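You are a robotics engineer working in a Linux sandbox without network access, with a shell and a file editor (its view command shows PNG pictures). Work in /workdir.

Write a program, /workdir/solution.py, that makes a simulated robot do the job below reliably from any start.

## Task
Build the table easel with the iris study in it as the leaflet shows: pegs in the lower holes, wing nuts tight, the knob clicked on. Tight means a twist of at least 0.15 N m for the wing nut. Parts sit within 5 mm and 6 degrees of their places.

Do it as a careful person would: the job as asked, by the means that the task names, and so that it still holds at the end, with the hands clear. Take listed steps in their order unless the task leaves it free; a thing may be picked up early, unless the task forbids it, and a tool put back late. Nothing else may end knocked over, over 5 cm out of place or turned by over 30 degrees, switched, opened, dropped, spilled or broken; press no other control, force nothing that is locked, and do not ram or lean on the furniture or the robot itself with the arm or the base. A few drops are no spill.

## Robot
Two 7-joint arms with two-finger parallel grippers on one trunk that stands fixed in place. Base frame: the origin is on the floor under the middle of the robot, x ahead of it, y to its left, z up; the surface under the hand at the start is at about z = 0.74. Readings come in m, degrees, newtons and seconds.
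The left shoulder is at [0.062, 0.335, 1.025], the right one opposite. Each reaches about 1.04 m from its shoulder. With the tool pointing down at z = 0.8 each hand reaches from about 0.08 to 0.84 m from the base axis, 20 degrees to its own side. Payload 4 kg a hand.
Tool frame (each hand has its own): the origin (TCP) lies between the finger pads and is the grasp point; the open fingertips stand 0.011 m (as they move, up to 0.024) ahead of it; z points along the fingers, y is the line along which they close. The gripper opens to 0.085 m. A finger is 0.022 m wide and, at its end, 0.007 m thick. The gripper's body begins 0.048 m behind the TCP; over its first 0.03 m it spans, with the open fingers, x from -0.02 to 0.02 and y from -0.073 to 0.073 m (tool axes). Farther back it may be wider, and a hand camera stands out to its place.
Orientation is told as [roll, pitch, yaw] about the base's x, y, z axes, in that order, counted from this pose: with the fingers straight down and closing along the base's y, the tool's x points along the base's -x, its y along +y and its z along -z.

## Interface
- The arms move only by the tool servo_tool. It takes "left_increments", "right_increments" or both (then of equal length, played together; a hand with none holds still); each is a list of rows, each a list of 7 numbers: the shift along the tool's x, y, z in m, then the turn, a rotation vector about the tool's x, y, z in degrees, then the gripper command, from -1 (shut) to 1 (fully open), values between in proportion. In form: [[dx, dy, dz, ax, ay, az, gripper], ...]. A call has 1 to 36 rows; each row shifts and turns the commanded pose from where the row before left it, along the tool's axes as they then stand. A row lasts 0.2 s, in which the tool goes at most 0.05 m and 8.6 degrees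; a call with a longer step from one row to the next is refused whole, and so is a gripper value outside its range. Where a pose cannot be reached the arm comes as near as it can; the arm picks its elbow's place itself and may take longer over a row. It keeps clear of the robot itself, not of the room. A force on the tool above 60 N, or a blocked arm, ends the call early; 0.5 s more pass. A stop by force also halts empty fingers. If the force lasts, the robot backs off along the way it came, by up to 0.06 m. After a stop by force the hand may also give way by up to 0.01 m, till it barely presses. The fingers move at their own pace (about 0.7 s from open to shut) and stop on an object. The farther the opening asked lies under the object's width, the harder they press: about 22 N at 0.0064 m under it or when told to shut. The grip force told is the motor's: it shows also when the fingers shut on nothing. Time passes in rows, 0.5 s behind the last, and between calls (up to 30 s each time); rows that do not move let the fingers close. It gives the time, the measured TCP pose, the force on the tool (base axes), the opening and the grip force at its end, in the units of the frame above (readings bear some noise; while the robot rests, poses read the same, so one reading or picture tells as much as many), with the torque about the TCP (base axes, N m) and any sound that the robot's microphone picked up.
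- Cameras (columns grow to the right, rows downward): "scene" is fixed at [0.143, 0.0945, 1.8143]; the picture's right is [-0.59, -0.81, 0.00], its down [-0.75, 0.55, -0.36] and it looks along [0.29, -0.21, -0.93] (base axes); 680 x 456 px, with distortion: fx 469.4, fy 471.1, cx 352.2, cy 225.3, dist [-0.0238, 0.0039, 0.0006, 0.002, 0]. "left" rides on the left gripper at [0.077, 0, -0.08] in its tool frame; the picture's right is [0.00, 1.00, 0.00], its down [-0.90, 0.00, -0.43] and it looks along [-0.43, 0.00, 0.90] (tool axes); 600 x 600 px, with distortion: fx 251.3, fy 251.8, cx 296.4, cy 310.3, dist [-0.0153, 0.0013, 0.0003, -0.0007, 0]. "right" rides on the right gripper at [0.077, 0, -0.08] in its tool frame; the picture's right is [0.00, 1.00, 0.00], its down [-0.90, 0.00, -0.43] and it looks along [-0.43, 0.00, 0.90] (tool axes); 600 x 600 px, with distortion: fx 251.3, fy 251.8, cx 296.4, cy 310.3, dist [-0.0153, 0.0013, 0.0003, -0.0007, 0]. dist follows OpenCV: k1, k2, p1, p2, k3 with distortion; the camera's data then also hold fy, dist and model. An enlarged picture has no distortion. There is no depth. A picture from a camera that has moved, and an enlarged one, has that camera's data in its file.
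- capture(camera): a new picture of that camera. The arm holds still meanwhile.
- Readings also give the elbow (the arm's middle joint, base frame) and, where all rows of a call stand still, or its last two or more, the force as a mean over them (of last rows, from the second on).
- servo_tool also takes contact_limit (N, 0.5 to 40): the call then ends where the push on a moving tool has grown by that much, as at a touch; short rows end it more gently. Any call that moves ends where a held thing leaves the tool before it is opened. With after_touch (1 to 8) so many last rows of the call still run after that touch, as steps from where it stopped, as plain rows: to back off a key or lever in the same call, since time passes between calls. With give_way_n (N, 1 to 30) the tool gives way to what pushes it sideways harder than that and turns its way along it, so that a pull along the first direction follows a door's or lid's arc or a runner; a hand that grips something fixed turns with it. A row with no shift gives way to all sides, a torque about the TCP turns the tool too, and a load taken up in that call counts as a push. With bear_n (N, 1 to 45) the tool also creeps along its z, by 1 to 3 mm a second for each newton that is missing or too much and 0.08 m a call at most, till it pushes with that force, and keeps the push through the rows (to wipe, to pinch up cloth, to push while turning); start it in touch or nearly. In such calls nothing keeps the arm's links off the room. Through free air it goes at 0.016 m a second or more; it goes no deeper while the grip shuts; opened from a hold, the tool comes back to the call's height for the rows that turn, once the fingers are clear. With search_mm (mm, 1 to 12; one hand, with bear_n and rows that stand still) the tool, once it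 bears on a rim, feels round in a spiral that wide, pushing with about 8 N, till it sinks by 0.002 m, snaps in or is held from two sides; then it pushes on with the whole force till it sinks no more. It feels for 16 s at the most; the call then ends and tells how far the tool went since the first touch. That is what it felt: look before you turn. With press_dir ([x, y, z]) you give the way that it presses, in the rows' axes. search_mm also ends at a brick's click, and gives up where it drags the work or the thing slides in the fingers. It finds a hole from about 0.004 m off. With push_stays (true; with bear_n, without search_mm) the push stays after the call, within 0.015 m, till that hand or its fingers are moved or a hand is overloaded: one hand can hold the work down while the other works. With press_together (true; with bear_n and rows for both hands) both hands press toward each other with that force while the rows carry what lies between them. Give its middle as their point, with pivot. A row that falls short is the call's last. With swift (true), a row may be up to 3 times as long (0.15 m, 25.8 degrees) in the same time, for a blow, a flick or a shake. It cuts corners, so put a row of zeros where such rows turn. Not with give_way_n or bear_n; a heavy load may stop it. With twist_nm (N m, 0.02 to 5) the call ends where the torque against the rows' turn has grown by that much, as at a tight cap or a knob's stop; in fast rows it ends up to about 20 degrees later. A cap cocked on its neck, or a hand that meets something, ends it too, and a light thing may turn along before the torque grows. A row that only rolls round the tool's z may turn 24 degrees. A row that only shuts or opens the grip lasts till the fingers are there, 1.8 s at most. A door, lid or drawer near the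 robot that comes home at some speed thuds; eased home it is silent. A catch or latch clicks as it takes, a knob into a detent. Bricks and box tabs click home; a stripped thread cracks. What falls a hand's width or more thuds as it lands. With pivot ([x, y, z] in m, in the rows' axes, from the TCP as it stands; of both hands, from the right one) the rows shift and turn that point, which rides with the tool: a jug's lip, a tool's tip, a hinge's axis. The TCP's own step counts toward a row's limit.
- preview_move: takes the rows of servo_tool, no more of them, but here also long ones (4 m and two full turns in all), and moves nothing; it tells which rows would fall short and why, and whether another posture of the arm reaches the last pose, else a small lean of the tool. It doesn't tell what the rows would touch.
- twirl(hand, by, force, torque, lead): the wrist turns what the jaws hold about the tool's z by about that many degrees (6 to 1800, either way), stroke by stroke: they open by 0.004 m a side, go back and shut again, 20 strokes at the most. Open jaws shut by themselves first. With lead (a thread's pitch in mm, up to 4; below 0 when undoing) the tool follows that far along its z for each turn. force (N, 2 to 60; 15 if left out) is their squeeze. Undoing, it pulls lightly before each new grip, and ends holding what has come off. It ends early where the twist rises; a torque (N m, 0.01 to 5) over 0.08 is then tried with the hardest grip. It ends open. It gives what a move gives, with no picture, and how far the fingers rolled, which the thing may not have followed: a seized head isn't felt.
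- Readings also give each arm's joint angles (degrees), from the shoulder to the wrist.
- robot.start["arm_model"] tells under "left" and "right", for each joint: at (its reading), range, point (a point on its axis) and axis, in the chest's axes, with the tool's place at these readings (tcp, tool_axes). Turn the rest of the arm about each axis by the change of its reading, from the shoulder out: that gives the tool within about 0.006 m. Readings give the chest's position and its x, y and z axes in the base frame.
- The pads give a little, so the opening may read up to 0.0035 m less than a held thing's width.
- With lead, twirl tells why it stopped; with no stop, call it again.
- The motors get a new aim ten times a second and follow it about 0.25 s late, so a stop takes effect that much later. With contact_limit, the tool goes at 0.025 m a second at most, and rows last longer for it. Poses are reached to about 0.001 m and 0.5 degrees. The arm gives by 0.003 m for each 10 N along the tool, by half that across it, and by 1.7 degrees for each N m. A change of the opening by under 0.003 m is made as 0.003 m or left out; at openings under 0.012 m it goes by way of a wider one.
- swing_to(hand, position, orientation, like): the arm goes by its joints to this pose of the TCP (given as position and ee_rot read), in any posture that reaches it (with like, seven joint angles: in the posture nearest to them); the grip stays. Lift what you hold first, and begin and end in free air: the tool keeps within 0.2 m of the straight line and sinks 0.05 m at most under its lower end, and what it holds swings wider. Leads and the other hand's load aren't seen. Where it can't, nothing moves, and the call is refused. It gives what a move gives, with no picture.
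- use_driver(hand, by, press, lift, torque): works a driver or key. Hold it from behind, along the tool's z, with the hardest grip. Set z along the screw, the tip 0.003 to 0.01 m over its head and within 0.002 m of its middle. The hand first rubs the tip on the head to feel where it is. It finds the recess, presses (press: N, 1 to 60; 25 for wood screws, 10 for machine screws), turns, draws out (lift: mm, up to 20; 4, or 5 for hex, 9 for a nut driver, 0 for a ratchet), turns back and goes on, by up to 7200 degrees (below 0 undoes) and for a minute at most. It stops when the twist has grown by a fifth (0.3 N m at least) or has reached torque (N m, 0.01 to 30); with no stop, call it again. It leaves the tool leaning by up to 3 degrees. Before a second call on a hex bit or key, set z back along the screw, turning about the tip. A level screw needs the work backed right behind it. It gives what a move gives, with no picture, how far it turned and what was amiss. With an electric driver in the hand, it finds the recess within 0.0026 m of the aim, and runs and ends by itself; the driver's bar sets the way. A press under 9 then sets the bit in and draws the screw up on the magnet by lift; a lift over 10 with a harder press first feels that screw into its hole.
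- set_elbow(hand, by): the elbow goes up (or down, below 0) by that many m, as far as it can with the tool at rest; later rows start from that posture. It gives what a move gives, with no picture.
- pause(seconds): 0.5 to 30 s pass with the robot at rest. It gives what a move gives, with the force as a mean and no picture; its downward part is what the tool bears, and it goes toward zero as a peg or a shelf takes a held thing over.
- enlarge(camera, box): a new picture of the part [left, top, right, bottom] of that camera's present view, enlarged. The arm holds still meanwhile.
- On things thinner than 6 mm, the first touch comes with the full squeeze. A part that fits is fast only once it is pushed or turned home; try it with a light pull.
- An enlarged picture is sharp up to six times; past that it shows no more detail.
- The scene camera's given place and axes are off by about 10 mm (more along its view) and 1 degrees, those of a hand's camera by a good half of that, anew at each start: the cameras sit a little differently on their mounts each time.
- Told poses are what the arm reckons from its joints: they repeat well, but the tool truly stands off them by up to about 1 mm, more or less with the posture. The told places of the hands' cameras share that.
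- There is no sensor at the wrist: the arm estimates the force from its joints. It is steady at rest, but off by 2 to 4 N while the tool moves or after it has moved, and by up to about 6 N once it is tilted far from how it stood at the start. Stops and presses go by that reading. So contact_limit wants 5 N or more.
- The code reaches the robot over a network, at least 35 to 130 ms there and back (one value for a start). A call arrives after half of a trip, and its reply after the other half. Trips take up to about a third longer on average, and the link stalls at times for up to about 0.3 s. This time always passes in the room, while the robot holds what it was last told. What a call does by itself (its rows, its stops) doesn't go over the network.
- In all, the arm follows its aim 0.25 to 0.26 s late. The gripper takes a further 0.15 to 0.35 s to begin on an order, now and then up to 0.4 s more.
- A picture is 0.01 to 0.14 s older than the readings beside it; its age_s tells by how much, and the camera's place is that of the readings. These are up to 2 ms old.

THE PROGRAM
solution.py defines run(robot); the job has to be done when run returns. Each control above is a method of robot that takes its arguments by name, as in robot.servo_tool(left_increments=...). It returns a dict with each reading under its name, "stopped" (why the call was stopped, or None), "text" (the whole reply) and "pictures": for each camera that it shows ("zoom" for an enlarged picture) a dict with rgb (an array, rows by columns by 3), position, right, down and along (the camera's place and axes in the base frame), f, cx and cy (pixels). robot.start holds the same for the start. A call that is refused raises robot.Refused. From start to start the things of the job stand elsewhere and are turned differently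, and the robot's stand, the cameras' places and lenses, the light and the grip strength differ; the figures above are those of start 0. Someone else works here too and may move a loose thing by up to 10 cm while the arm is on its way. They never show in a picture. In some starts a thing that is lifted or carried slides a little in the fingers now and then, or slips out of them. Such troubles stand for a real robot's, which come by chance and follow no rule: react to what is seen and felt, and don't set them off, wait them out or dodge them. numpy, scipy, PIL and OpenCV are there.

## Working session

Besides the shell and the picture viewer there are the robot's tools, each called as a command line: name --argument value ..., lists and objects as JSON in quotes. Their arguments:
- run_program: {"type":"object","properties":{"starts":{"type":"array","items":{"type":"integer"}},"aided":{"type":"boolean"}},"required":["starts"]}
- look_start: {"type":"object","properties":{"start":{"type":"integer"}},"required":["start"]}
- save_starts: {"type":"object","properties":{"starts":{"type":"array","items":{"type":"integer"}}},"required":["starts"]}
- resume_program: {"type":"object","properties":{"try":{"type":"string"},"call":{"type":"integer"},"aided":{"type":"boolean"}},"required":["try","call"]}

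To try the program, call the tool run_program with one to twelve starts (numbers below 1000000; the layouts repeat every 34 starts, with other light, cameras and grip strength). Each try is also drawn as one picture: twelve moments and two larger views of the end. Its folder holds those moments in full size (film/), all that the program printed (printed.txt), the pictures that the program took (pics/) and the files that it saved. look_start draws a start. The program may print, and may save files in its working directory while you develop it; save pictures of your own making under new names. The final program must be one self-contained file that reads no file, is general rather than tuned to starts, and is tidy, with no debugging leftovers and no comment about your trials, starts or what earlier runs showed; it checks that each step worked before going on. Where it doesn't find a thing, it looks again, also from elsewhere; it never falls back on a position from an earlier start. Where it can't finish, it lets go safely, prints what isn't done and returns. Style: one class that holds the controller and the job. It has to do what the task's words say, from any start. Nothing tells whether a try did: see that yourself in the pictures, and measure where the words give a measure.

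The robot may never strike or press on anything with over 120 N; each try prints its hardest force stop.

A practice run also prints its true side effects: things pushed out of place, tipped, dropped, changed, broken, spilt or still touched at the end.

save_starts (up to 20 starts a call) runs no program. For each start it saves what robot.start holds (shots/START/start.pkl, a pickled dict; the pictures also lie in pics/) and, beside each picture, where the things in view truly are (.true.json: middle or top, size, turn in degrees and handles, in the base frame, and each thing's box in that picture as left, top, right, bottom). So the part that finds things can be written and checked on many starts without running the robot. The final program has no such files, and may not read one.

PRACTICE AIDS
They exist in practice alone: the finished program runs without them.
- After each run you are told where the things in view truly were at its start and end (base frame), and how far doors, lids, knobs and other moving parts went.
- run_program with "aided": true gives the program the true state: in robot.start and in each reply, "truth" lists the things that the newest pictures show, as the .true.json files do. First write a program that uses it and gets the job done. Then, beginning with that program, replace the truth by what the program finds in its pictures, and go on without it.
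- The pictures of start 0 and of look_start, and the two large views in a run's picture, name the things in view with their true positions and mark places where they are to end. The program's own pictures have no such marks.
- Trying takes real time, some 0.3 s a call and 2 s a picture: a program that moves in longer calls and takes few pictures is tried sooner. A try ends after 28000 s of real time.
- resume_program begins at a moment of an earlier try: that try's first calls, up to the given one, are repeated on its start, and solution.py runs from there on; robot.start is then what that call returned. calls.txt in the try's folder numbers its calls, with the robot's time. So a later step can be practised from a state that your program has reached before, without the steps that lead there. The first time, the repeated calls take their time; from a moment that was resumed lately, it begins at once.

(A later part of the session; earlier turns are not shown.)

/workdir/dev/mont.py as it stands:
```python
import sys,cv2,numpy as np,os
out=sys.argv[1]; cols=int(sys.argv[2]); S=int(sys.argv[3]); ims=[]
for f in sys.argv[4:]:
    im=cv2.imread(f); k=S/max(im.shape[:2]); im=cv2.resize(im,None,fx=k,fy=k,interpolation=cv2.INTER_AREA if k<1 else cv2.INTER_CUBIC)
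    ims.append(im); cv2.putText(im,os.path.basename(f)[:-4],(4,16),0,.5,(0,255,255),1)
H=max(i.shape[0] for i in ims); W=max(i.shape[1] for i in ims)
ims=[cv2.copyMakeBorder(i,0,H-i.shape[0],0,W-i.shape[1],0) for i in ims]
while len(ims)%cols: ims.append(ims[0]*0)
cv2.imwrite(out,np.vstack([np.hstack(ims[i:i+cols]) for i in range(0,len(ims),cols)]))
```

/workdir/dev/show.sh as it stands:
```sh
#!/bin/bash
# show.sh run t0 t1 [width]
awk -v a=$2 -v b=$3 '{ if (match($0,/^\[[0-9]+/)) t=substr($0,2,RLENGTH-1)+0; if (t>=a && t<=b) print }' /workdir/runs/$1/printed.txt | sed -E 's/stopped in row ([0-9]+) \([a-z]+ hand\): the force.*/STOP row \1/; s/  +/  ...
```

```bash
cd /workdir; dev/show.sh 041_start8 560 1150 150 | grep -vE "twist|swing [0-9]|STOP row|insight|<genexpr>" | awk '/look nut/{n++; if(n%3!=1) next} {print}' | sed -n '/PLAN 10/,$p' | cut -c1-150 | head -120
```

```text
[724 #451] PLAN 10 nut left seat 2.38 w 34 (0.636,-0.003,0.764) tilt 0 dir -109 camup -0.0 | (0.604,0.159,0.961) tilt 90 dir -46 camup 1.0 cpu 0.54
[740 #455] look nut mark 0.97 True share 0.94 moved [-1.59 1.77] 0.49 true [-0.38 -0.78 -0.5 ]
[762 #468] hold True 122 0.87 slid [-1.08 0.28 -0.09] [-0.26 0.33 0.33] true [0.56 -0.91 0.78]
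[762 #468] easel 45 0.13 [0.99 -0.72 -0.02 6.48]
With 10 parts in place: the easel is not where it was.
[776 #476] hold True 208 0.79 slid [0.13 0.04 -0.23] [-0.05 -0.4 0.02] true [-0.45 -0.17 -0.08]
[782 #481] look nut mark 0.74 True share 0.62 moved [-1.46 1.24] 1.45 true [-0.89 -0.25 -0.5 ]
With 10 parts in place: the nut has rolled.
[782 #481] REVIEW
[804 #488] easel 1601 0.67 [-1.42 -1.37 -0.33 -7.54]
[804 #488] seated True rail [460. 0.68] [-0.06 0.17 0.19] [0.17 -0.05 -0.16] true [-1.39 -1.18 -0.01]
[804 #488] PLAN 10 nut left stage 2.52 w 34 (0.427,0.056,0.764) tilt 0 dir 117 camup 0.0 | (0.503,-0.036,0.764) tilt 0 dir 50 camup -0.0 cpu 0.51
[822 #492] OFF ['advance', 'pick', 'travel', 'run_through'] 3.32 0.47 F [0.2 1.2 -1.8] [25.8 36.4 -16.4 101. 13.4 44.7 133.4]
[822 #493] look nut mark 0.94 True share 0.9 moved [1.05 0.55] 1.1 true [-1.28 -0.75 -0.5 ]
[833 #499] ['lay', 'travel', 'run_through'] F [-0.6 0.3 -1.4] None [] ["left hand out of reach, approached as far as the arm can: row 14 (row 14: the 
[833 #499] OFF ['advance', 'lay', 'travel', 'run_through'] 483.14 79.31 F [-0.6 0.3 -1.4] [58.8 0.9 -29.1 80.7 27.1 88.6 118.7]
[836 #501] hold True 213 0.74 slid [0.61 0.24 -0.69] [0.3 -0.09 -0.53] true [-0.78 -0.99 -0.67]
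[842 #506] look nut mark 0.75 True share 0.61 moved [3.3 0.15] 0.9 true [-0.56 -1.78 -0.5 ]
With 10 parts in place: the nut has rolled.
[842 #506] PLAN 10 nut left seat 4.78 w 33 (0.633,0.000,0.764) tilt 0 dir -99 camup -0.0 | (0.619,0.165,0.961) tilt 90 dir -103 camup 1.0 cpu 0.37
[850 #508] look nut mark 0.91 True share 0.85 moved [-0.39 0.46] 0.07 true [-0.46 -0.72 -0.5 ]
[855 #512] OFF ['advance', 'advance', 'pick', 'set_jaws'] 8.37 0.23 F [-2.9 2.9 7.6] [43. 65.9 36.1 53.2 -35.2 69.6 -77. ]
[858 #513] OFF ['advance', 'advance', 'pick', 'set_jaws'] 9.34 0.23 F [-0.1 1.6 -2.1] [43. 65.7 36.1 53.3 -35.1 69.6 -77. ]
[858 #513] LOSE nut pick
With 10 parts in place: the nut did not come between the fingers.
[862 #516] detect left 0.72 [('nut', [0.639, 0.004, 0.746])] cpu 0.59
[862 #516] PLAN 10 nut left seat 5.04 w 34 (0.640,0.010,0.766) tilt 15 dir 81 camup 0.3 | (0.601,0.162,0.963) tilt 105 dir -46 camup 1.0 cpu 0.21
[866 #518] look nut mark 0.62 True share 0.51 moved [0.89 -1.14] 2.98 true [-1.27 -0.96 -0.5 ]
With 10 parts in place: swing_to was refused: it found no way there; nothing moved.
[887 #532] hold False 194 0.13 slid [0. 0. 0.] [0. 0. 0.] true [-1.2 -2.51 1.59]
[893 #537] look nut mark 0.6 True share 0.38 moved [-3.72 -3.24] 11.43 true [-1.65 -0.93 -0.5 ]
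[893 #537] REVIEW
[914 #543] easel 1251 0.65 [0.48 -0.21 0.18 -0.02]
[914 #543] seated True rail [455. 0.64] [-0.13 -0.35 0.09] [0.15 -0.01 -0.24] true [-0.76 -1.28 -0.42]
[914 #543] PLAN 10 nut right stage 4.46 w 9 (0.509,-0.051,0.768) tilt 48 dir 141 camup 0.7 | (0.561,-0.086,0.771) tilt 30 dir 140 camup 0.5 cpu 0.56
[922 #545] look nut mark 0.82 True share 0.7 moved [1.33 -1.92] 1.0 true [-1.82 0.08 -0.5 ]
[930 #552] hold True 99 0.84 slid [0.11 0.39 -0.01] [-0.03 -0.56 -0.36] true [-2.04 0.84 -1.01]
[936 #557] look nut mark 0.73 True share 0.65 moved [3.16 -1.76] 0.32 true [-2.27 0.93 -0.5 ]
With 10 parts in place: the nut has rolled.
[936 #557] PLAN 10 nut left seat 3.38 w 33 (0.566,-0.078,0.764) tilt 0 dir 58 camup 0.0 | (0.603,0.161,0.962) tilt 90 dir -49 camup 1.0 cpu 0.05
[946 #559] OFF ['advance', 'pick', 'travel', 'run_through'] 4.87 0.3 F [1.5 -0.1 -1. ] [33.6 58.3 -14.5 52.8 13. 70.5 -95.5]
[948 #561] look nut mark 0.92 True share 0.87 moved [-1.6 1.52] 0.24 true [-0.38 -0.85 -0.5 ]
[953 #565] OFF ['advance', 'advance', 'pick', 'set_jaws'] 7.33 0.73 F [2.3 -0.2 8.2] [39.1 61.3 0.5 56.6 -0.3 61.4 -88.4]
[955 #566] OFF ['advance', 'advance', 'pick', 'set_jaws'] 7.45 0.73 F [1.8 0.4 0.1] [39.1 61.2 0.5 56.7 -0.3 61.4 -88.4]
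[955 #566] LOSE nut pick
With 10 parts in place: the nut did not come between the fingers.
[959 #569] detect left 0.72 [] cpu 0.88
[973 #572] detect scene 0.72 [] cpu 0.94
[982 #577] detect right 0.72 [] cpu 0.94
[982 #577] detect right 0.66 [('nut', [0.548, -0.117, 0.746])] cpu 1.07
[982 #577] PLAN 10 nut left seat 2.5 w 33 (0.547,-0.122,0.764) tilt 0 dir 96 camup -0.0 | (0.618,0.164,0.962) tilt 90 dir -103 camup 1.0 cpu 0.09
[991 #580] look nut mark 0.51 True share 0.39 moved [-1.53 0.39] 0.77 true [-0.67 -0.22 -0.5 ]
[1006 #588] hold True 109 0.5 slid [-0.89 0.18 1.5 ] [-0.01 -12.84 -0.16] true [-0.68 -1.48 0.08]
[1006 #588] easel 149 0.87 [-0.38 -0.86 -0.61 -5.47]
[1008 #590] meas approach off [0.32 0.29 12.63] [-0.94 1.48 0.09] part [118. 0.55] mates [19. 0.47] F [-1.5 0.2 -4. ]
[1011 #594] meas insert off [-0.52 0.53 11.79] [-0.3 0.29 0.13] part [119. 0.59] mates [20. 0.5] F [-1.8 -0.9 -2.4]
[1018 #599] push drive left 7.53 F [0.2 0.1 -1.2]
[1019 #601] meas drive off [-1.58 0.19 9.87] [-0.16 0.02 0.03] part [120. 0.52] mates [20. 0.55] F [-0.1 0.7 -3.4]
[1025 #605] push drive left 7.62 F [-1. -0.5 -1. ]
[1026 #607] meas drive off [-0.1 0.52 9.76] [0.15 -0.32 0.11] part [119. 0.55] mates [21. 0.71] F [-1.3 -0.2 -2.8]
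[1031 #611] push drive left 8.04 F [-0.6 -1.8 -2.5]
[1032 #613] meas drive off [-0.78 -0.2 10.24] [0.1 0.25 0.16] part [120. 0.6] mates [21. 0.48] F [-0.9 -2.2 -4.3]
[1037 #617] push drive left 7.61 F [-2. -3.8 -1.8]
[1038 #619] meas drive off [-0.94 -0.03 10.36] [0.22 -0.06 0.17] part [120. 0.55] mates [21. 0.71] F [-2.6 -2.9 -4. ]
[1043 #623] push drive left 7.6 F [-3.7 -2.8 -1.2]
[1044 #625] meas drive off [0.33 0.79 10.22] [0.17 -0.13 0.15] part [118. 0.53] mates [20. 0.55] F [-3.3 -2. -2.6]
[1050 #629] push drive left 8.08 F [-1.4 -2.4 -1.1]
[1050 #631] meas drive off [-1.45 -0.96 10.25] [-0.23 0.18 0.23] part [121. 0.55] mates [20. 0.7] F [-0.3 -2.5 -2.8]
[1056 #635] push drive left 7.6 F [-2.3 -2.3 -2. ]
[1057 #637] meas drive off [-0.85 0.67 10.37] [0.06 -0.25 0.03] part [120. 0.56] mates [20. 0.65] F [-2.5 -1.9 -4.2]
[1062 #641] push drive left 7.75 F [-0.7 -1.2 -2.7]
[1063 #643] meas drive off [-0.01 1.1 10.53] [0.25 0.09 0.05] part [119. 0.55] mates [20. 0.6] F [-1. -1.2 -4.6]
[1068 #647] push drive left 7.91 F [-2.8 0.6 -0.9]
[1069 #649] meas drive off [-1.2 -1.03 10.71] [0.22 -0.15 0.12] part [121. 0.56] mates [20. 0.6] F [-2.8 0.3 -2.4]
[1075 #653] push drive left 8.12 F [-1.1 -1.7 0.1]
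[1076 #655] meas drive off [-0.78 0.72 10.45] [-0.15 0.03 -0.04] part [119. 0.57] mates [19. 0.42] F [-1.4 -1.4 -1.4]
With 10 parts in place: the nut does not go into its seat.
[1084 #659] hold True 210 0.6 slid [0.63 -0.16 -1.55] [0.23 -13.23 0.05] true [-1.35 -1.79 0.06]
[1090 #664] look nut mark 0.91 True share 0.9 moved [3.86 1.74] 7.07 true [-1.05 -1.52 -0.5 ]
[1090 #664] REVIEW
[1104 #670] easel 1252 0.62 [-0. 0.54 0.31 5.6 ]
[1104 #670] seated True rail [442. 0.54] [-0.64 0.04 0.07] [0.1 -0.04 0.2 ] true [-0.08 -1.41 -0.46]
[1104 #670] PLAN 10 nut left seat 5.49 w 33 (0.548,-0.118,0.764) tilt 0 dir -127 camup 0.0 | (0.618,0.165,0.962) tilt 90 dir -103 camup 1.0 cpu 0.37
[1116 #673] look nut mark 0.93 True share 0.93 moved [0.13 -0.2 ] 0.02 true [-1.18 -1.33 -0.5 ]
[1122 #677] OFF ['advance', 'advance', 'pick', 'set_jaws'] 9.59 1.03 F [2.6 0. 7.4] [28.6 69.4 -41.6 50.6 41.4 70.6 54. ]
[1125 #678] OFF ['advance', 'advance', 'pick', 'set_jaws'] 11.29 1.03 F [0. 0.4 -0.6] [28.6 69.3 -41.6 50.5 41.3 70.8 54.1]
[1125 #678] LOSE nut pick
With 10 parts in place: the nut did not come between the fingers.
[1129 #681] detect left 0.72 [('nut', [0.546, -0.113, 0.746])] cpu 0.71
[1129 #681] PLAN 10 nut left seat 6.44 w 34 (0.639,0.002,0.766) tilt 15 dir -107 camup -0.3 | (0.595,0.143,0.960) tilt 75 dir 14 camup 1.0 cpu 0.2
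[1136 #683] look nut mark 0.62 True share 0.41 moved [-1.09 -0.14] 5.24 true [-1.32 -0.51 -0.5 ]
With 10 parts in place: the nut has rolled.
Not done: nut, nut, mast, study, clamp, knob.
[1143 #684] END cpu 104.33 wall 1422.34 MB 593
```

```bash
cd /workdir/runs; ls 041_start3/f0451* 041_start3/f0411* 041_start3/f0516* ; grep -B2 "easel is not where" 041_start{6,8,11}/printed.txt | cut -c1-140; python3 ../dev/mont.py /tmp/m.png 3 520 041_start3/f0451_easel.jpg 041_start3/f0411_above_nut.jpg 041_start3/f0516_hold_nut.jpg
```

```text
041_start3/f0411_above_nut.jpg
041_start3/f0451_easel.jpg
041_start3/f0451_hold_nut.jpg
041_start3/f0516_easel.jpg
041_start3/f0516_hold_nut.jpg
041_start6/printed.txt-[693 #438]   hold True 109 0.89 slid [ 0.29  0.2  -0.26] [ 0.1   3.22 -0.19] true [0.49 0.83 1.32]
041_start6/printed.txt-[693 #438]   easel 39 0.46 [ 1.08 -1.52 -0.45  5.74]
041_start6/printed.txt:With 10 parts in place: the easel is not where it was.
--
041_start8/printed.txt-[762 #468]   hold True 122 0.87 slid [-1.08  0.28 -0.09] [-0.26  0.33  0.33] true [ 0.56 -0.91  0.78]
041_start8/printed.txt-[762 #468]   easel 45 0.13 [ 0.99 -0.72 -0.02  6.48]
041_start8/printed.txt:With 10 parts in place: the easel is not where it was.
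--
041_start11/printed.txt-[416 #229]   hold True 162 0.91 slid [-0.7  -0.38 -0.42] [-0.05  0.04 -0.08] true [ 1.16 -0.34  0.21]
041_start11/printed.txt-[416 #229]   easel 170 0.44 [-0.77 -0.08 -0.52 -3.77]
041_start11/printed.txt:With 4 parts in place: the easel is not where it was.
```

```bash
cd /workdir/runs; python3 ../dev/mont.py /tmp/m.png 3 480 041_start3/f0451_easel.jpg 041_start3/f0411_above_nut.jpg 041_start3/f0516_hold_nut.jpg 041_start8/f0468_easel.jpg 041_start6/f0438_easel.jpg 041_start11/f0229_easel.jpg
```

```text
(no output)
```

View /tmp/m.png

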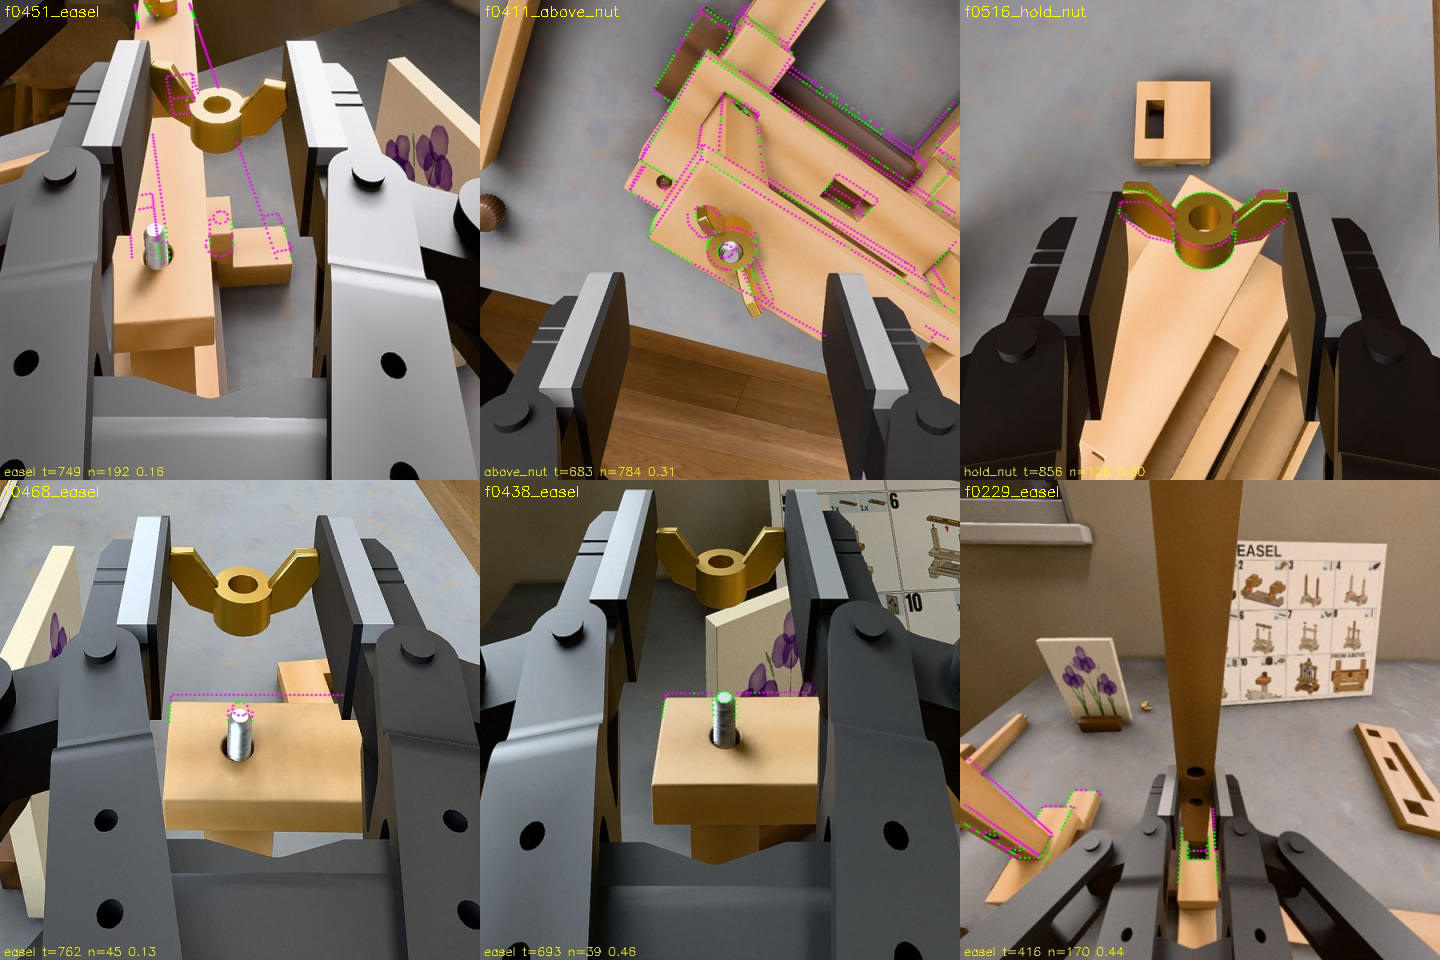

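```bash
cd /workdir/runs; ls 041_start3/pics | sed -n '1,3p'; for f in 041_start3:509 041_start3:485 041_start8:580 041_start8:518 041_start8:683 041_start8:673; do d=${f%:*}; n=${f#*:}; ls $d/f0${n}_look_nut.jpg; done; python3 ../dev/mont.py /tmp/m.png 3 400 041_start3/f0509_look_nut.jpg 041_start3/f0485_look_nut.jpg 041_start8/f0580_look_nut.jpg 041_start8/f0518_look_nut.jpg 041_start8/f0683_look_nut.jpg 041_start8/f0673_look_nut.jpg; grep -n "PLAN 10" -A22 041_start11/printed.txt | grep -vE "STOP|swing|verify" | cut -c1-160 | head -40
```

```text
000_left.json
000_left.png
000_right.json
041_start3/f0509_look_nut.jpg
041_start3/f0485_look_nut.jpg
041_start8/f0580_look_nut.jpg
041_start8/f0518_look_nut.jpg
041_start8/f0683_look_nut.jpg
041_start8/f0673_look_nut.jpg
297:[826 #511] PLAN 10 nut left seat 1.03 w 13 (0.480,-0.101,0.767) tilt 0 dir 72 camup -0.0 | (0.597,0.031,0.975) tilt 0 dir -40 camup 0.0 cpu 0.22
299-[840 #515]   look nut mark 0.88 True share 0.82 moved [-0.97 -0.3 ] 0.51 true [ 0.71 -0.13  0.1 ]
301-[850 #522]   hold True 93 0.69 slid [-0.22  0.45  0.  ] [-0.19 -0.53  0.06] true [ 1.02 -0.81  0.33]
302-[850 #522]   easel 297 0.95 [-0.64 -0.28  0.44  1.28]
303-[852 #524]   meas approach off [-0.93 -0.03 10.18] [-0.24 -0.13  0.03] part [89.    0.72] mates [10.   0.6] F [-1.6 -0.3  1.5]
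304-[852 #524]   insight [ 2.39 20.09]
305-[855 #527]   meas peek off [-139.4   -61.93   34.98] [0.17 0.12 0.71] part [38.    0.74] mates [45.    0.89] F [ 0.1 -0.5 -0.2]
306-[859 #530]   meas insert off [ 0.03 -0.53 12.86] [-0.28 -0.18  0.28] part [93.    0.69] mates [15.   0.6] F [-1.3 -0.9  1.4]
307-[864 #534]   push drive left 1.98 F [-2.1  0.7  5.7]
308-[864 #535]   meas drive off [-0.42 -0.2  -0.44] [-0.1   0.5  -0.18] part [82.    0.68] mates [0. 0.] F [-2.1  0.7  5.7]
309-[868 #538]   seated True nut [66.    0.88] [-0.21  0.04 -0.26] [-0.15  0.55 -0.34] true [ 1.36 -1.15  0.41]
310-[870 #541]   above nut [85.    0.85] 207.89 [ 0.15  0.07  0.35 -7.16] true [ 1.26 -0.96  0.12]
311-[876 #545]     twist 66 q7 76.4 sq 1.2 open 17.2 T [-0.08 -0.07  0.01]
312-[880 #546]     twist -180 q7 -61.9 sq 0.0 open 44.0 T [ 0.23  0.02 -0.01]
313-[880 #547]   above nut [89.    0.76] 207.76 [ 0.56 -0.05  0.37 12.28] true [ 0.2  -0.39 -0.01]
314-[882 #549]     twist 0 q7 -61.8 sq 0.0 open 17.2 T [ 0.33  0.01 -0.06]
315-[885 #550]     twist 180 q7 75.6 sq 0.4 open 17.6 T [-0.01  0.06 -0.11]
316-[890 #551]     twist -180 q7 -61.9 sq 0.0 open 17.2 T [-0.2  -0.06 -0.05]
317-[893 #552]     twist 180 q7 75.7 sq 0.2 open 17.6 T [ 0.15 -0.08  0.01]
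318-[898 #553]     twist -180 q7 -61.9 sq 0.0 open 17.6 T [ 0.37 -0.04 -0.14]
319-[901 #554]     twist 180 q7 75.5 sq 0.7 open 17.6 T [ 0.03  0.05 -0.22]
```

View /tmp/m.png

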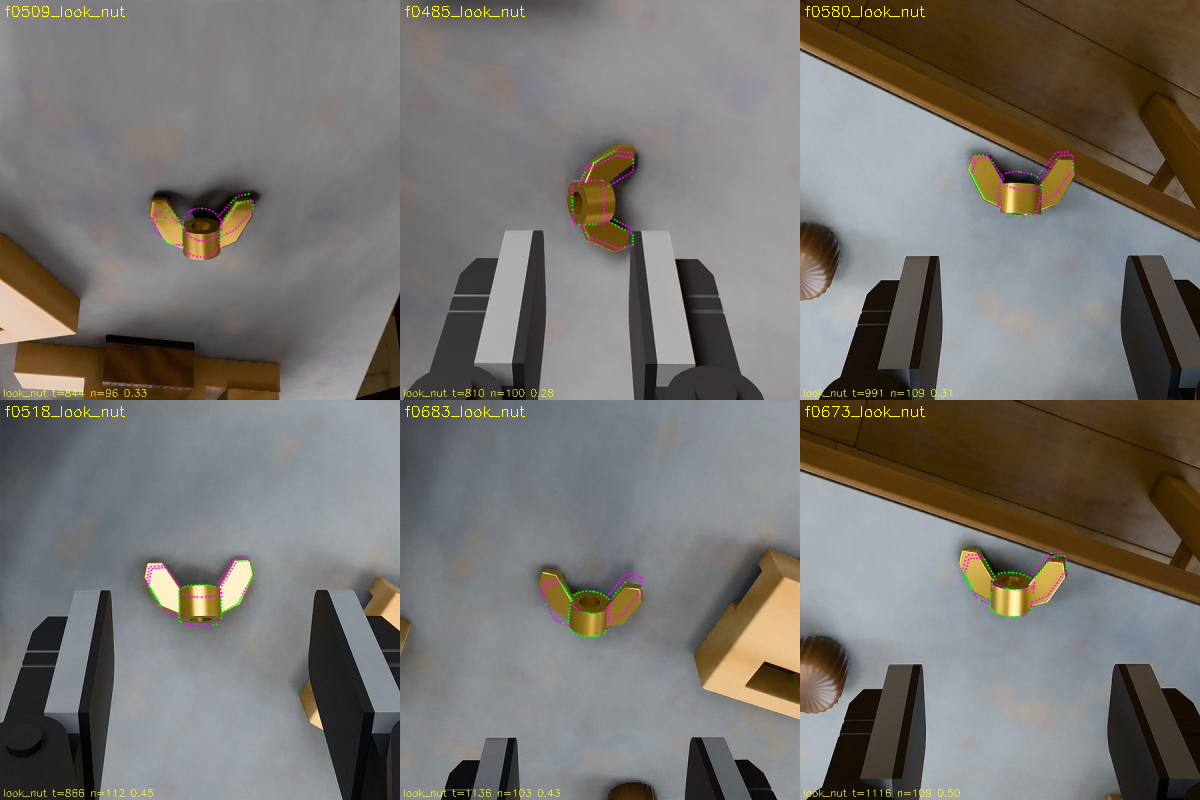

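```bash
cd /workdir; grep -nE "PLAN.*nut" runs/041_start11/printed.txt | cut -c1-170; dev/show.sh 041_start11 0 2000 170 | sed -n '/PLAN shove/,$p' | head -24 | grep -v swing
```

```text
24:[120 #49] PLAN 0 nut left stage 2.2 w 34 (0.557,-0.070,0.764) tilt 0 dir 0 camup 0.0 | (0.484,-0.095,0.764) tilt 58 dir -130 camup 0.8 cpu 0.18
297:[826 #511] PLAN 10 nut left seat 1.03 w 13 (0.480,-0.101,0.767) tilt 0 dir 72 camup -0.0 | (0.597,0.031,0.975) tilt 0 dir -40 camup 0.0 cpu 0.22
356:[992 #593] PLAN shove nut left 9.24 (0.772,0.193,0.778) tilt 55 dir -60 camup 0.0 (0.819,0.176,0.778) tilt 55 dir -60 camup 0.0
368:[1055 #611] PLAN shove nut left 9.14 (0.771,0.192,0.778) tilt 55 dir -60 camup 0.0 (0.818,0.175,0.778) tilt 55 dir -60 camup 0.0
379:[1109 #626] PLAN shove nut left 9.15 (0.771,0.192,0.778) tilt 55 dir -60 camup 0.0 (0.817,0.175,0.778) tilt 55 dir -60 camup 0.0
[992 #593] PLAN shove nut left 9.24 (0.772,0.193,0.778) tilt 55 dir -60 camup 0.0 (0.819,0.176,0.778) tilt 55 dir -60 camup 0.0
[1026 #597] look nut mark 0.85 True share 0.85 moved [-1.5 -1.31] 3.43 true [0.76 -0.81 -0.5 ]
[1026 #597] look nut mark 0.47 True share 0.4 moved [-1.54 -1.17] 1.75 true [0.88 -0.71 -0.5 ]
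[1026 #597] look nut mark 0.45 True share 0.44 moved [-0.75 1.16] 3.4 true [0.01 -3.27 -0.5 ]
[1038 #602] LOSE nut shove
[1038 #603] detect left 0.72 [] cpu 0.56
[1045 #606] detect scene 0.72 [] cpu 0.44
[1055 #611] detect left 0.72 [('nut', [0.783, 0.174, 0.746])] cpu 0.76
[1055 #611] PLAN shove nut left 9.14 (0.771,0.192,0.778) tilt 55 dir -60 camup 0.0 (0.818,0.175,0.778) tilt 55 dir -60 camup 0.0
[1081 #613] look nut mark 0.84 True share 0.83 moved [-0.01 -0.19] 0.48 true [0.78 -0.76 -0.5 ]
[1081 #613] look nut mark 0.4 True share 0.36 moved [-0.29 -0.6 ] 2.31 true [1.2 0.06 -0.5 ]
[1081 #613] look nut mark 0.45 True share 0.43 moved [0.75 2.36] 0.12 true [0.03 -3.25 -0.5 ]
[1093 #618] LOSE nut shove
[1093 #619] detect left 0.72 [] cpu 0.54
[1099 #621] detect scene 0.72 [] cpu 0.44
[1109 #626] detect left 0.72 [('nut', [0.783, 0.174, 0.746])] cpu 0.84
[1109 #626] PLAN shove nut left 9.15 (0.771,0.192,0.778) tilt 55 dir -60 camup 0.0 (0.817,0.175,0.778) tilt 55 dir -60 camup 0.0
[1134 #628] look nut mark 0.86 True share 0.87 moved [0.2 -0.35] 0.81 true [0.57 -0.67 -0.5 ]
[1134 #628] look nut mark 0.4 True share 0.35 moved [-0.16 -1.25] 0.32 true [0.99 0.39 -0.5 ]
```

```bash
cd /workdir; dev/show.sh 041_start6 0 2000 150 | sed -n '/PLAN 12/,$p' | grep -vE "swing|STOP row|insight|look |<genexpr>|detect" | sed -E 's/ part \[[^]]*\]//' | cut -c1-135 | head -95
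```

```text
[1206 #681] PLAN 12 mast left seat 2.21 w 10 (0.526,0.153,0.767) tilt 45 dir -138 camup -0.7 | (0.608,-0.061,0.975) tilt 45 dir -48 cam
[1233 #691] hold True 155 0.5 slid [4.97 0.1 5.81] [-0.02 5.52 0.17] true [-5.41 6.03 -0.51]
[1233 #691] easel 70 0.61 [-0.39 0.77 0.07 9.78]
[1235 #693] meas approach off [-2.05 -0.28 200.32] [-0.08 0.45 0.03] mates [44. 0.75] F [-1.5 -1. 1.3]
[1238 #696] meas peek off [-70.05 60.22 219.94] [-0.09 0.1 -0.07] mates [288. 0.94] F [0.2 -0.2 -0.6]
[1241 #698] meas peek off [-69.43 61.09 219.24] [0.19 -0.03 -0. ] mates [287. 0.93] F [0. -1.5 1.7]
[1245 #701] meas insert off [-0.3 1.07 199.58] [0.26 0.24 -0.01] mates [44. 0.77] F [-1.4 -0.4 1.5]
[1252 #706] push drive left 195.55 F [0.9 -1.1 2.3]
[1253 #708] meas drive off [-2.27 -0.48 197.61] [-0.16 0.21 0.1 ] mates [44. 0.66] F [-1.6 0.3 0.6]
[1258 #712] push drive left 195.42 F [0.5 1.2 2.1]
[1259 #714] meas drive off [-0.82 0.6 198.52] [0.22 0.12 -0.11] mates [41. 0.78] F [1. 0.4 -0.4]
[1264 #718] push drive left 196.06 F [-2. -1.3 2.7]
[1265 #720] meas drive off [-2.98 1.18 198.32] [0.2 0.49 -0.11] mates [45. 0.82] F [-2.6 -0.4 0.8]
[1270 #724] push drive left 195.64 F [-1.1 -0.9 2.8]
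[1271 #726] meas drive off [-1.53 -0.74 198.92] [-0.21 0.32 -0.09] mates [39. 0.77] F [-2.8 -1.8 -0.3]
[1276 #730] push drive left 195.84 F [-1.5 -2. 1.8]
[1277 #732] meas drive off [-1.54 1.15 198.86] [0.17 0.26 -0.16] mates [39. 0.74] F [0.4 0.7 0.9]
[1282 #736] push drive left 195.92 F [-0.5 0.5 1.2]
[1283 #738] meas drive off [0.51 1.05 199.1 ] [0.11 -0.08 -0.03] mates [36. 0.75] F [-0.1 -0.3 -1.3]
[1288 #742] push drive left 196.03 F [-1. -0.4 2.1]
[1289 #744] meas drive off [-0.49 0.89 198.67] [0.15 0.13 -0.07] mates [37. 0.73] F [-2.7 -1.5 0.9]
[1294 #748] push drive left 196.25 F [-1.5 -0.1 3. ]
[1295 #750] meas drive off [-1.5 1.66 199.59] [0.24 0.41 -0.07] mates [37. 0.73] F [-1.9 -0.5 1.7]
[1300 #754] push drive left 197.13 F [-2.8 -2.7 2.6]
[1301 #756] meas drive off [-1.54 -1.06 200.28] [-0.18 0.12 -0.26] mates [37. 0.3] F [-2.6 -2. 0.2]
[1307 #760] push drive left 196.4 F [-2.3 -1.2 2. ]
[1307 #762] meas drive off [1.12 1.64 198.39] [0.14 0. 0.19] mates [34. 0.74] F [0.5 -2.5 0.8]
With 12 parts in place: the mast does not go into its seat.
[1316 #766] hold True 241 0.59 slid [-6.36 -0.29 -8.51] [0.05 -6.84 0.21] true [-0.86 -0.74 -7.2 ]
[1319 #768] push lay left 1.69 F [1.4 -0.9 1.7]
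[1322 #771] REVIEW
[1335 #778] easel 1397 0.81 [0.8 -1.39 -0.7 -4.13]
[1335 #778] seated True nut [79. 0.44] [0.45 -0.67 -5.63] [-0.04 0.06 41.76] true [-0.47 1.32 0.86]
[1335 #778] PLAN 12 mast left seat 2.85 w 10 (0.527,0.153,0.767) tilt 45 dir -138 camup 0.7 | (0.609,-0.062,0.974) tilt 45 dir -48 camu
[1371 #790] hold True 151 0.85 slid [-0.07 0.03 0.29] [0.03 0.24 0.04] true [-0.09 0.7 -0.6 ]
[1371 #790] easel 233 0.99 [-0.92 1.06 -0.46 -4.12]
[1372 #792] meas approach off [-0.63 0.7 201.11] [0.11 0.24 -0.58] mates [219. 1.] F [2.1 -1. 2.3]
[1373 #794] meas insert off [-0.47 -1.74 200.24] [-0.32 -0.08 -0.15] mates [225. 1.] F [1.5 -1.7 0.2]
[1389 #800] push drive left 5.19 F [-1.6 0.6 2.5]
[1389 #802] meas drive off [-0.03 0.26 7.58] [0.04 -0.03 -0.14] mates [227. 0.95] F [-0.5 -0.8 0.2]
[1394 #806] OFF ['drive', 'push', 'push', 'go'] 4.27 0.38 F [-0.6 -1.6 6.3] [28.7 30.2 -2.1 98.1 124.9 -12.9 66.7]
[1394 #806] push drive left 4.27 F [-0.6 -1.6 6.3]
[1394 #807] meas drive off [-0.41 0.52 2.13] [0.22 -0.05 0.32] mates [157. 0.84] F [-0.6 -1.6 6.3]
[1397 #808] OFF ['advance', 'seat', 'let_go', 'set_jaws'] 4.39 0.38 F [-0.4 -1.8 0.9] [28.8 30.2 -1.9 98. 125. -13. 66.5]
[1398 #809] OFF ['advance', 'seat', 'let_go', 'run_through'] 4.2 0.41 F [-0.9 -1.8 0.9] [29.2 21.1 1.9 103.3 128.1 -18.2 63.9]
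[1398 #810] seated True mast [41. 0.49] [-0.06 0.19 2.08] [0.05 -0.07 1. ] true [-0.54 0.07 -2.25]
[1398 #810] PLAN 13 study left seat 1.29 w 12 (0.672,0.067,0.899) tilt 15 dir -14 camup 0.3 | (0.578,-0.058,0.975) tilt 15 dir -48 camu
[1416 #819] hold True 145 0.9 slid [-6.1 0.21 3.24] [-0.01 -4.79 0.08] true [-0.25 0.28 -0.83]
[1416 #819] easel 758 0.82 [0.26 -0.06 -0.58 7.8 ]
[1419 #821] meas approach off [-0.37 0.68 14.95] [0.15 0.61 0.04] mates [83. 0.96] F [-0.4 -1. 0.9]
[1422 #824] meas peek off [-139.19 -40.67 34.02] [0.58 -0.49 0.13] mates [401. 0.89] F [0.5 0. -0.1]
[1425 #826] meas peek off [-137.46 -39.99 34.39] [0.92 -0.69 0.08] mates [402. 0.91] F [-0.3 -1. 0.7]
[1429 #829] meas insert off [0.59 -1.23 15.62] [-0.08 -0.14 -0.02] mates [85. 0.91] F [-0.7 -2.5 0.9]
[1436 #834] push drive left 9.69 F [0.2 -1. 3. ]
[1436 #836] meas drive off [0.64 -0.59 11.6 ] [0.05 -0.21 -0.07] mates [83. 0.88] F [-0.3 -2.5 0.8]
[1441 #840] meas drive off [1.11 -0.26 -0.97] [0.1 -0.45 -0.02] mates [85. 0.96] F [0.9 -0.4 1.7]
[1444 #843] seated True study [91. 1.] [-0.98 -0.51 -0.77] [-0.22 -0.51 0.12] true [-1.24 0.56 0.2 ]
[1444 #843] PLAN 14 clamp right seat 1.41 w 47 (0.373,-0.059,0.763) tilt 0 dir -0 camup 0.0 | (0.603,-0.071,0.988) tilt 0 dir 19 camup 
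[1464 #853] hold True 299 0.91 slid [0.39 0.35 0.05] [-0.21 -0.77 -0.09] true [-0.9 1.09 0.39]
[1464 #853] easel 411 0.81 [-0.5 -0.64 -0.37 -2.26]
[1466 #855] meas approach off [-1.7 -0.79 47.47] [0.19 -0.01 0.21] mates [21. 0.38] F [-1.7 -0.7 0.4]
[1469 #858] meas peek off [139.04 -61.63 67.21] [0.18 0.03 -0.37] mates [59. 0.66] F [-1.1 -1. 0.1]
[1472 #861] meas insert off [-0.49 -0.64 47.11] [0.23 -0. 0.04] mates [22. 0.45] F [-1.4 -0.6 1.2]
[1479 #865] push drive left 1.93 F [-0.8 -1. 3.4]
[1479 #866] meas drive off [-0.16 0.26 -0.16] [-0.25 0.15 1.14] mates [67. 0.63] F [-0.8 -1. 3.4]
[1483 #869] seated True clamp [139. 0.84] [-0.72 0.42 -1.05] [-1.98 0.19 0.4 ] true [-0.75 0.62 0.19]
[1483 #869] PLAN 15 knob right seat 1.49 w 22 (0.521,-0.246,0.767) tilt 15 dir -111 camup -0.3 | (0.614,-0.067,1.022) tilt 15 dir -48 c
[1498 #878] hold True 73 0.74 slid [0.12 0.16 -1.85] [0.01 -7. -0. ] true [-0.2 0.63 -1.57]
[1498 #878] easel 513 0.67 [0.03 0.79 -0.53 -1.4 ]
[1499 #880] meas approach off [0.24 -0.08 15.28] [0.07 -0.07 -0.28] mates [47. 0.77] F [-0.1 -0.5 0.9]
[1500 #882] meas insert off [-1.29 -0.07 14.25] [0.13 -0.29 -0.3 ] mates [41. 0.73] F [0.3 -0.9 0.4]
[1507 #887] push drive left 13.19 F [-0.2 -0.4 1. ]
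[1508 #889] meas drive off [-0.73 -0.94 15.58] [0.05 -0.13 -0.03] mates [46. 0.72] F [-0.1 -0.5 0.5]
[1513 #893] push drive left 13.52 F [-0.1 -2.2 2.2]
[1514 #895] meas drive off [-0.62 0.35 16.37] [0.17 0.25 -0.02] mates [46. 0.7] F [-1.8 -2.4 1.1]
[1519 #899] push drive left 13.3 F [-0.8 -1.4 1.5]
[1520 #901] meas drive off [-0.46 -0.77 16.08] [0.28 -0.23 -0.31] mates [47. 0.85] F [-0.5 -1.4 0.3]
[1525 #905] push drive left 13.12 F [0.7 -0.3 2.6]
[1526 #907] meas drive off [-0.38 -1.04 16.25] [0.25 -0.1 0.07] mates [46. 0.76] F [0.9 -0.8 2. ]
[1532 #911] push drive left 6.13 F [-0.4 -1. 3.6]
[1533 #913] meas drive off [0.34 -0.79 7.41] [0.12 -0.05 0.24] mates [32. 0.38] F [-0.6 -1.2 -0.8]
[1538 #917] push drive left 5.93 F [-0.6 -2.1 3.1]
[1539 #919] meas drive off [-0.38 -0.93 7.65] [-0.12 -0.4 -0.14] mates [31. 0.71] F [0.2 -2.5 0.4]
[1544 #923] push drive left 12.65 F [-1.9 -0.2 1. ]
[1545 #925] meas drive off [-2.2 -1.49 15.47] [0.29 -0.33 0.45] mates [41. 0.73] F [-1.1 0.7 -0.1]
[1551 #929] push drive left 5.29 F [-1.8 -0.7 3.6]
[1552 #931] meas drive off [-0.52 -0.42 7.74] [0.06 -0.35 0.4 ] mates [31. 0.81] F [-1.6 -1.1 0.8]
[1554 #932] OFF ['advance', 'seat', 'insert', 'run_through'] 3.72 0.29 F [-0.4 -2.9 6.1] [27.9 43.5 -0.3 44.8 6.5 89.8 104.3]
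[1559 #936] push drive left 5.31 F [0.1 -0.3 4.3]
[1559 #938] meas drive off [0. -1.65 7.25] [-0.18 -0.51 -0.18] mates [31. 0.45] F [1.4 0. 0.8]
[1565 #942] push drive left 5.51 F [-1.3 -1.5 3.9]
[1566 #944] meas drive off [-0.22 -1.06 7.39] [0.23 0.08 -0.61] mates [31. 0.68] F [-0.6 -1.6 0.2]
With 15 parts in place: the knob does not go into its seat.
[1572 #948] hold True 96 0.69 slid [0.44 0.01 -0.48] [0.06 -0.09 -0.01] true [0.7 0.75 -1.73]
[1577 #951] push lay left 3.03 F [0.1 -0.6 1.6]
```

```bash
cd /workdir/runs; python3 ../dev/mont.py /tmp/m.png 3 480 041_start6/f0691_hold_mast.jpg 041_start6/f0726_meas_mast.jpg 041_start6/f0913_meas_knob.jpg 041_start6/f0889_meas_knob.jpg 041_start11/f0597_look_nut.jpg $(ls 041_start6/f*_above_knob.jpg | head -1); cd ..; dev/show.sh 041_start6 1800 2000 150 | grep -vE "swing|insight|look |<genexpr>|detect" | sed -E 's/ part \[[^]]*\]//' | tail -22
```

```text
[1857 #1174] ['push', 'push'] F [0.6 -1.2 3.6] STOP row 3
[1859 #1175] ['push', 'push'] F [0.3 -1.1 3.2] STOP row 2
[1859 #1175] push drive left 5.29 F [0.3 -1.1 3.2]
[1859 #1177] meas drive off [-1.37 -0.81 7.02] [-0.07 -0.23 -0.43] mates [29. 0.59] F [-0.1 -1.5 0.3]
[1864 #1180] ['push', 'push'] F [-0.8 -0.9 1.1] STOP row 3
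[1864 #1181] OFF ['drive', 'push', 'push', 'go'] 4.51 0.47 F [-0.4 -1.1 5.8] [20.1 45.2 -23. 45.8 23.1 90.3 94.8]
[1864 #1181] push drive left 4.51 F [-0.4 -1.1 5.8]
[1864 #1182] meas drive off [-0.31 -0.01 2.22] [0.55 -0.01 -1.08] mates [25. 0.8] F [-0.4 -1.1 5.8]
[1867 #1183] OFF ['advance', 'seat', 'let_go', 'set_jaws'] 5.02 0.41 F [-0.7 -0.5 -0.7] [20.2 45.2 -23. 45.7 23.1 90.5 94.8]
[1869 #1184] OFF ['advance', 'seat', 'let_go', 'run_through'] 5.65 0.5 F [-0.5 -0.5 1.9] [24.1 46.1 -22.3 31.8 23.2 103.1 96.7]
[1869 #1185] seated True knob [49. 0.88] [0.08 -0.02 2.76] [0.51 0.29 -0.93] true [0.3 0.28 -2.21]
[1870 #1187] above knob [60. 0.87] 258.57 [0.11 0.09 -0.19 0.26] true [0.08 0.57 -1.75]
[1878 #1193] OFF ['advance', 'advance', 'click_on', 'run_through'] 3.87 0.29 F [-1. -2.4 8. ] [17.5 47.4 -23.4 38.9 17.3 95.7 88. ]
[1879 #1194] OFF ['advance', 'advance', 'click_on', 'run_through'] 5.37 0.36 F [-0.9 -2.4 9.2] [17.5 47.3 -23.4 39. 17.3 95.6 88. ]
[1880 #1195] OFF ['advance', 'advance', 'click_on', 'run_through'] 6.79 0.45 F [-1. -2.5 11.6] [17.5 47.3 -23.4 39.1 17.3 95.4 88. ]
[1881 #1196] OFF ['advance', 'advance', 'click_on', 'run_through'] 8.23 0.54 F [-1.1 -2.2 12.9] [17.4 47.2 -23.4 39.3 17.3 95.2 88. ]
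[1882 #1197] OFF ['advance', 'advance', 'click_on', 'run_through'] 9.55 0.73 F [-1. -2.2 15.2] [17.3 47.1 -23.4 39.5 17.2 95. 88. ]
[1883 #1198] ['advance', 'click_on', 'run_through'] F [-0.4 -2.5 15.7] None ['heard: snap'] []
[1883 #1198] OFF ['advance', 'advance', 'click_on', 'run_through'] 9.98 0.77 F [-0.4 -2.5 15.7] [17.4 47.1 -23.4 39.7 17.3 94.7 87.8]
[1886 #1201] above knob [60. 0.88] 257.93 [0.09 0.26 -0.64 0.08] true [-0.46 0.31 -2.39]
The easel is built.
[1890 #1202] END cpu 188.2 wall 3304.45 MB 598
```

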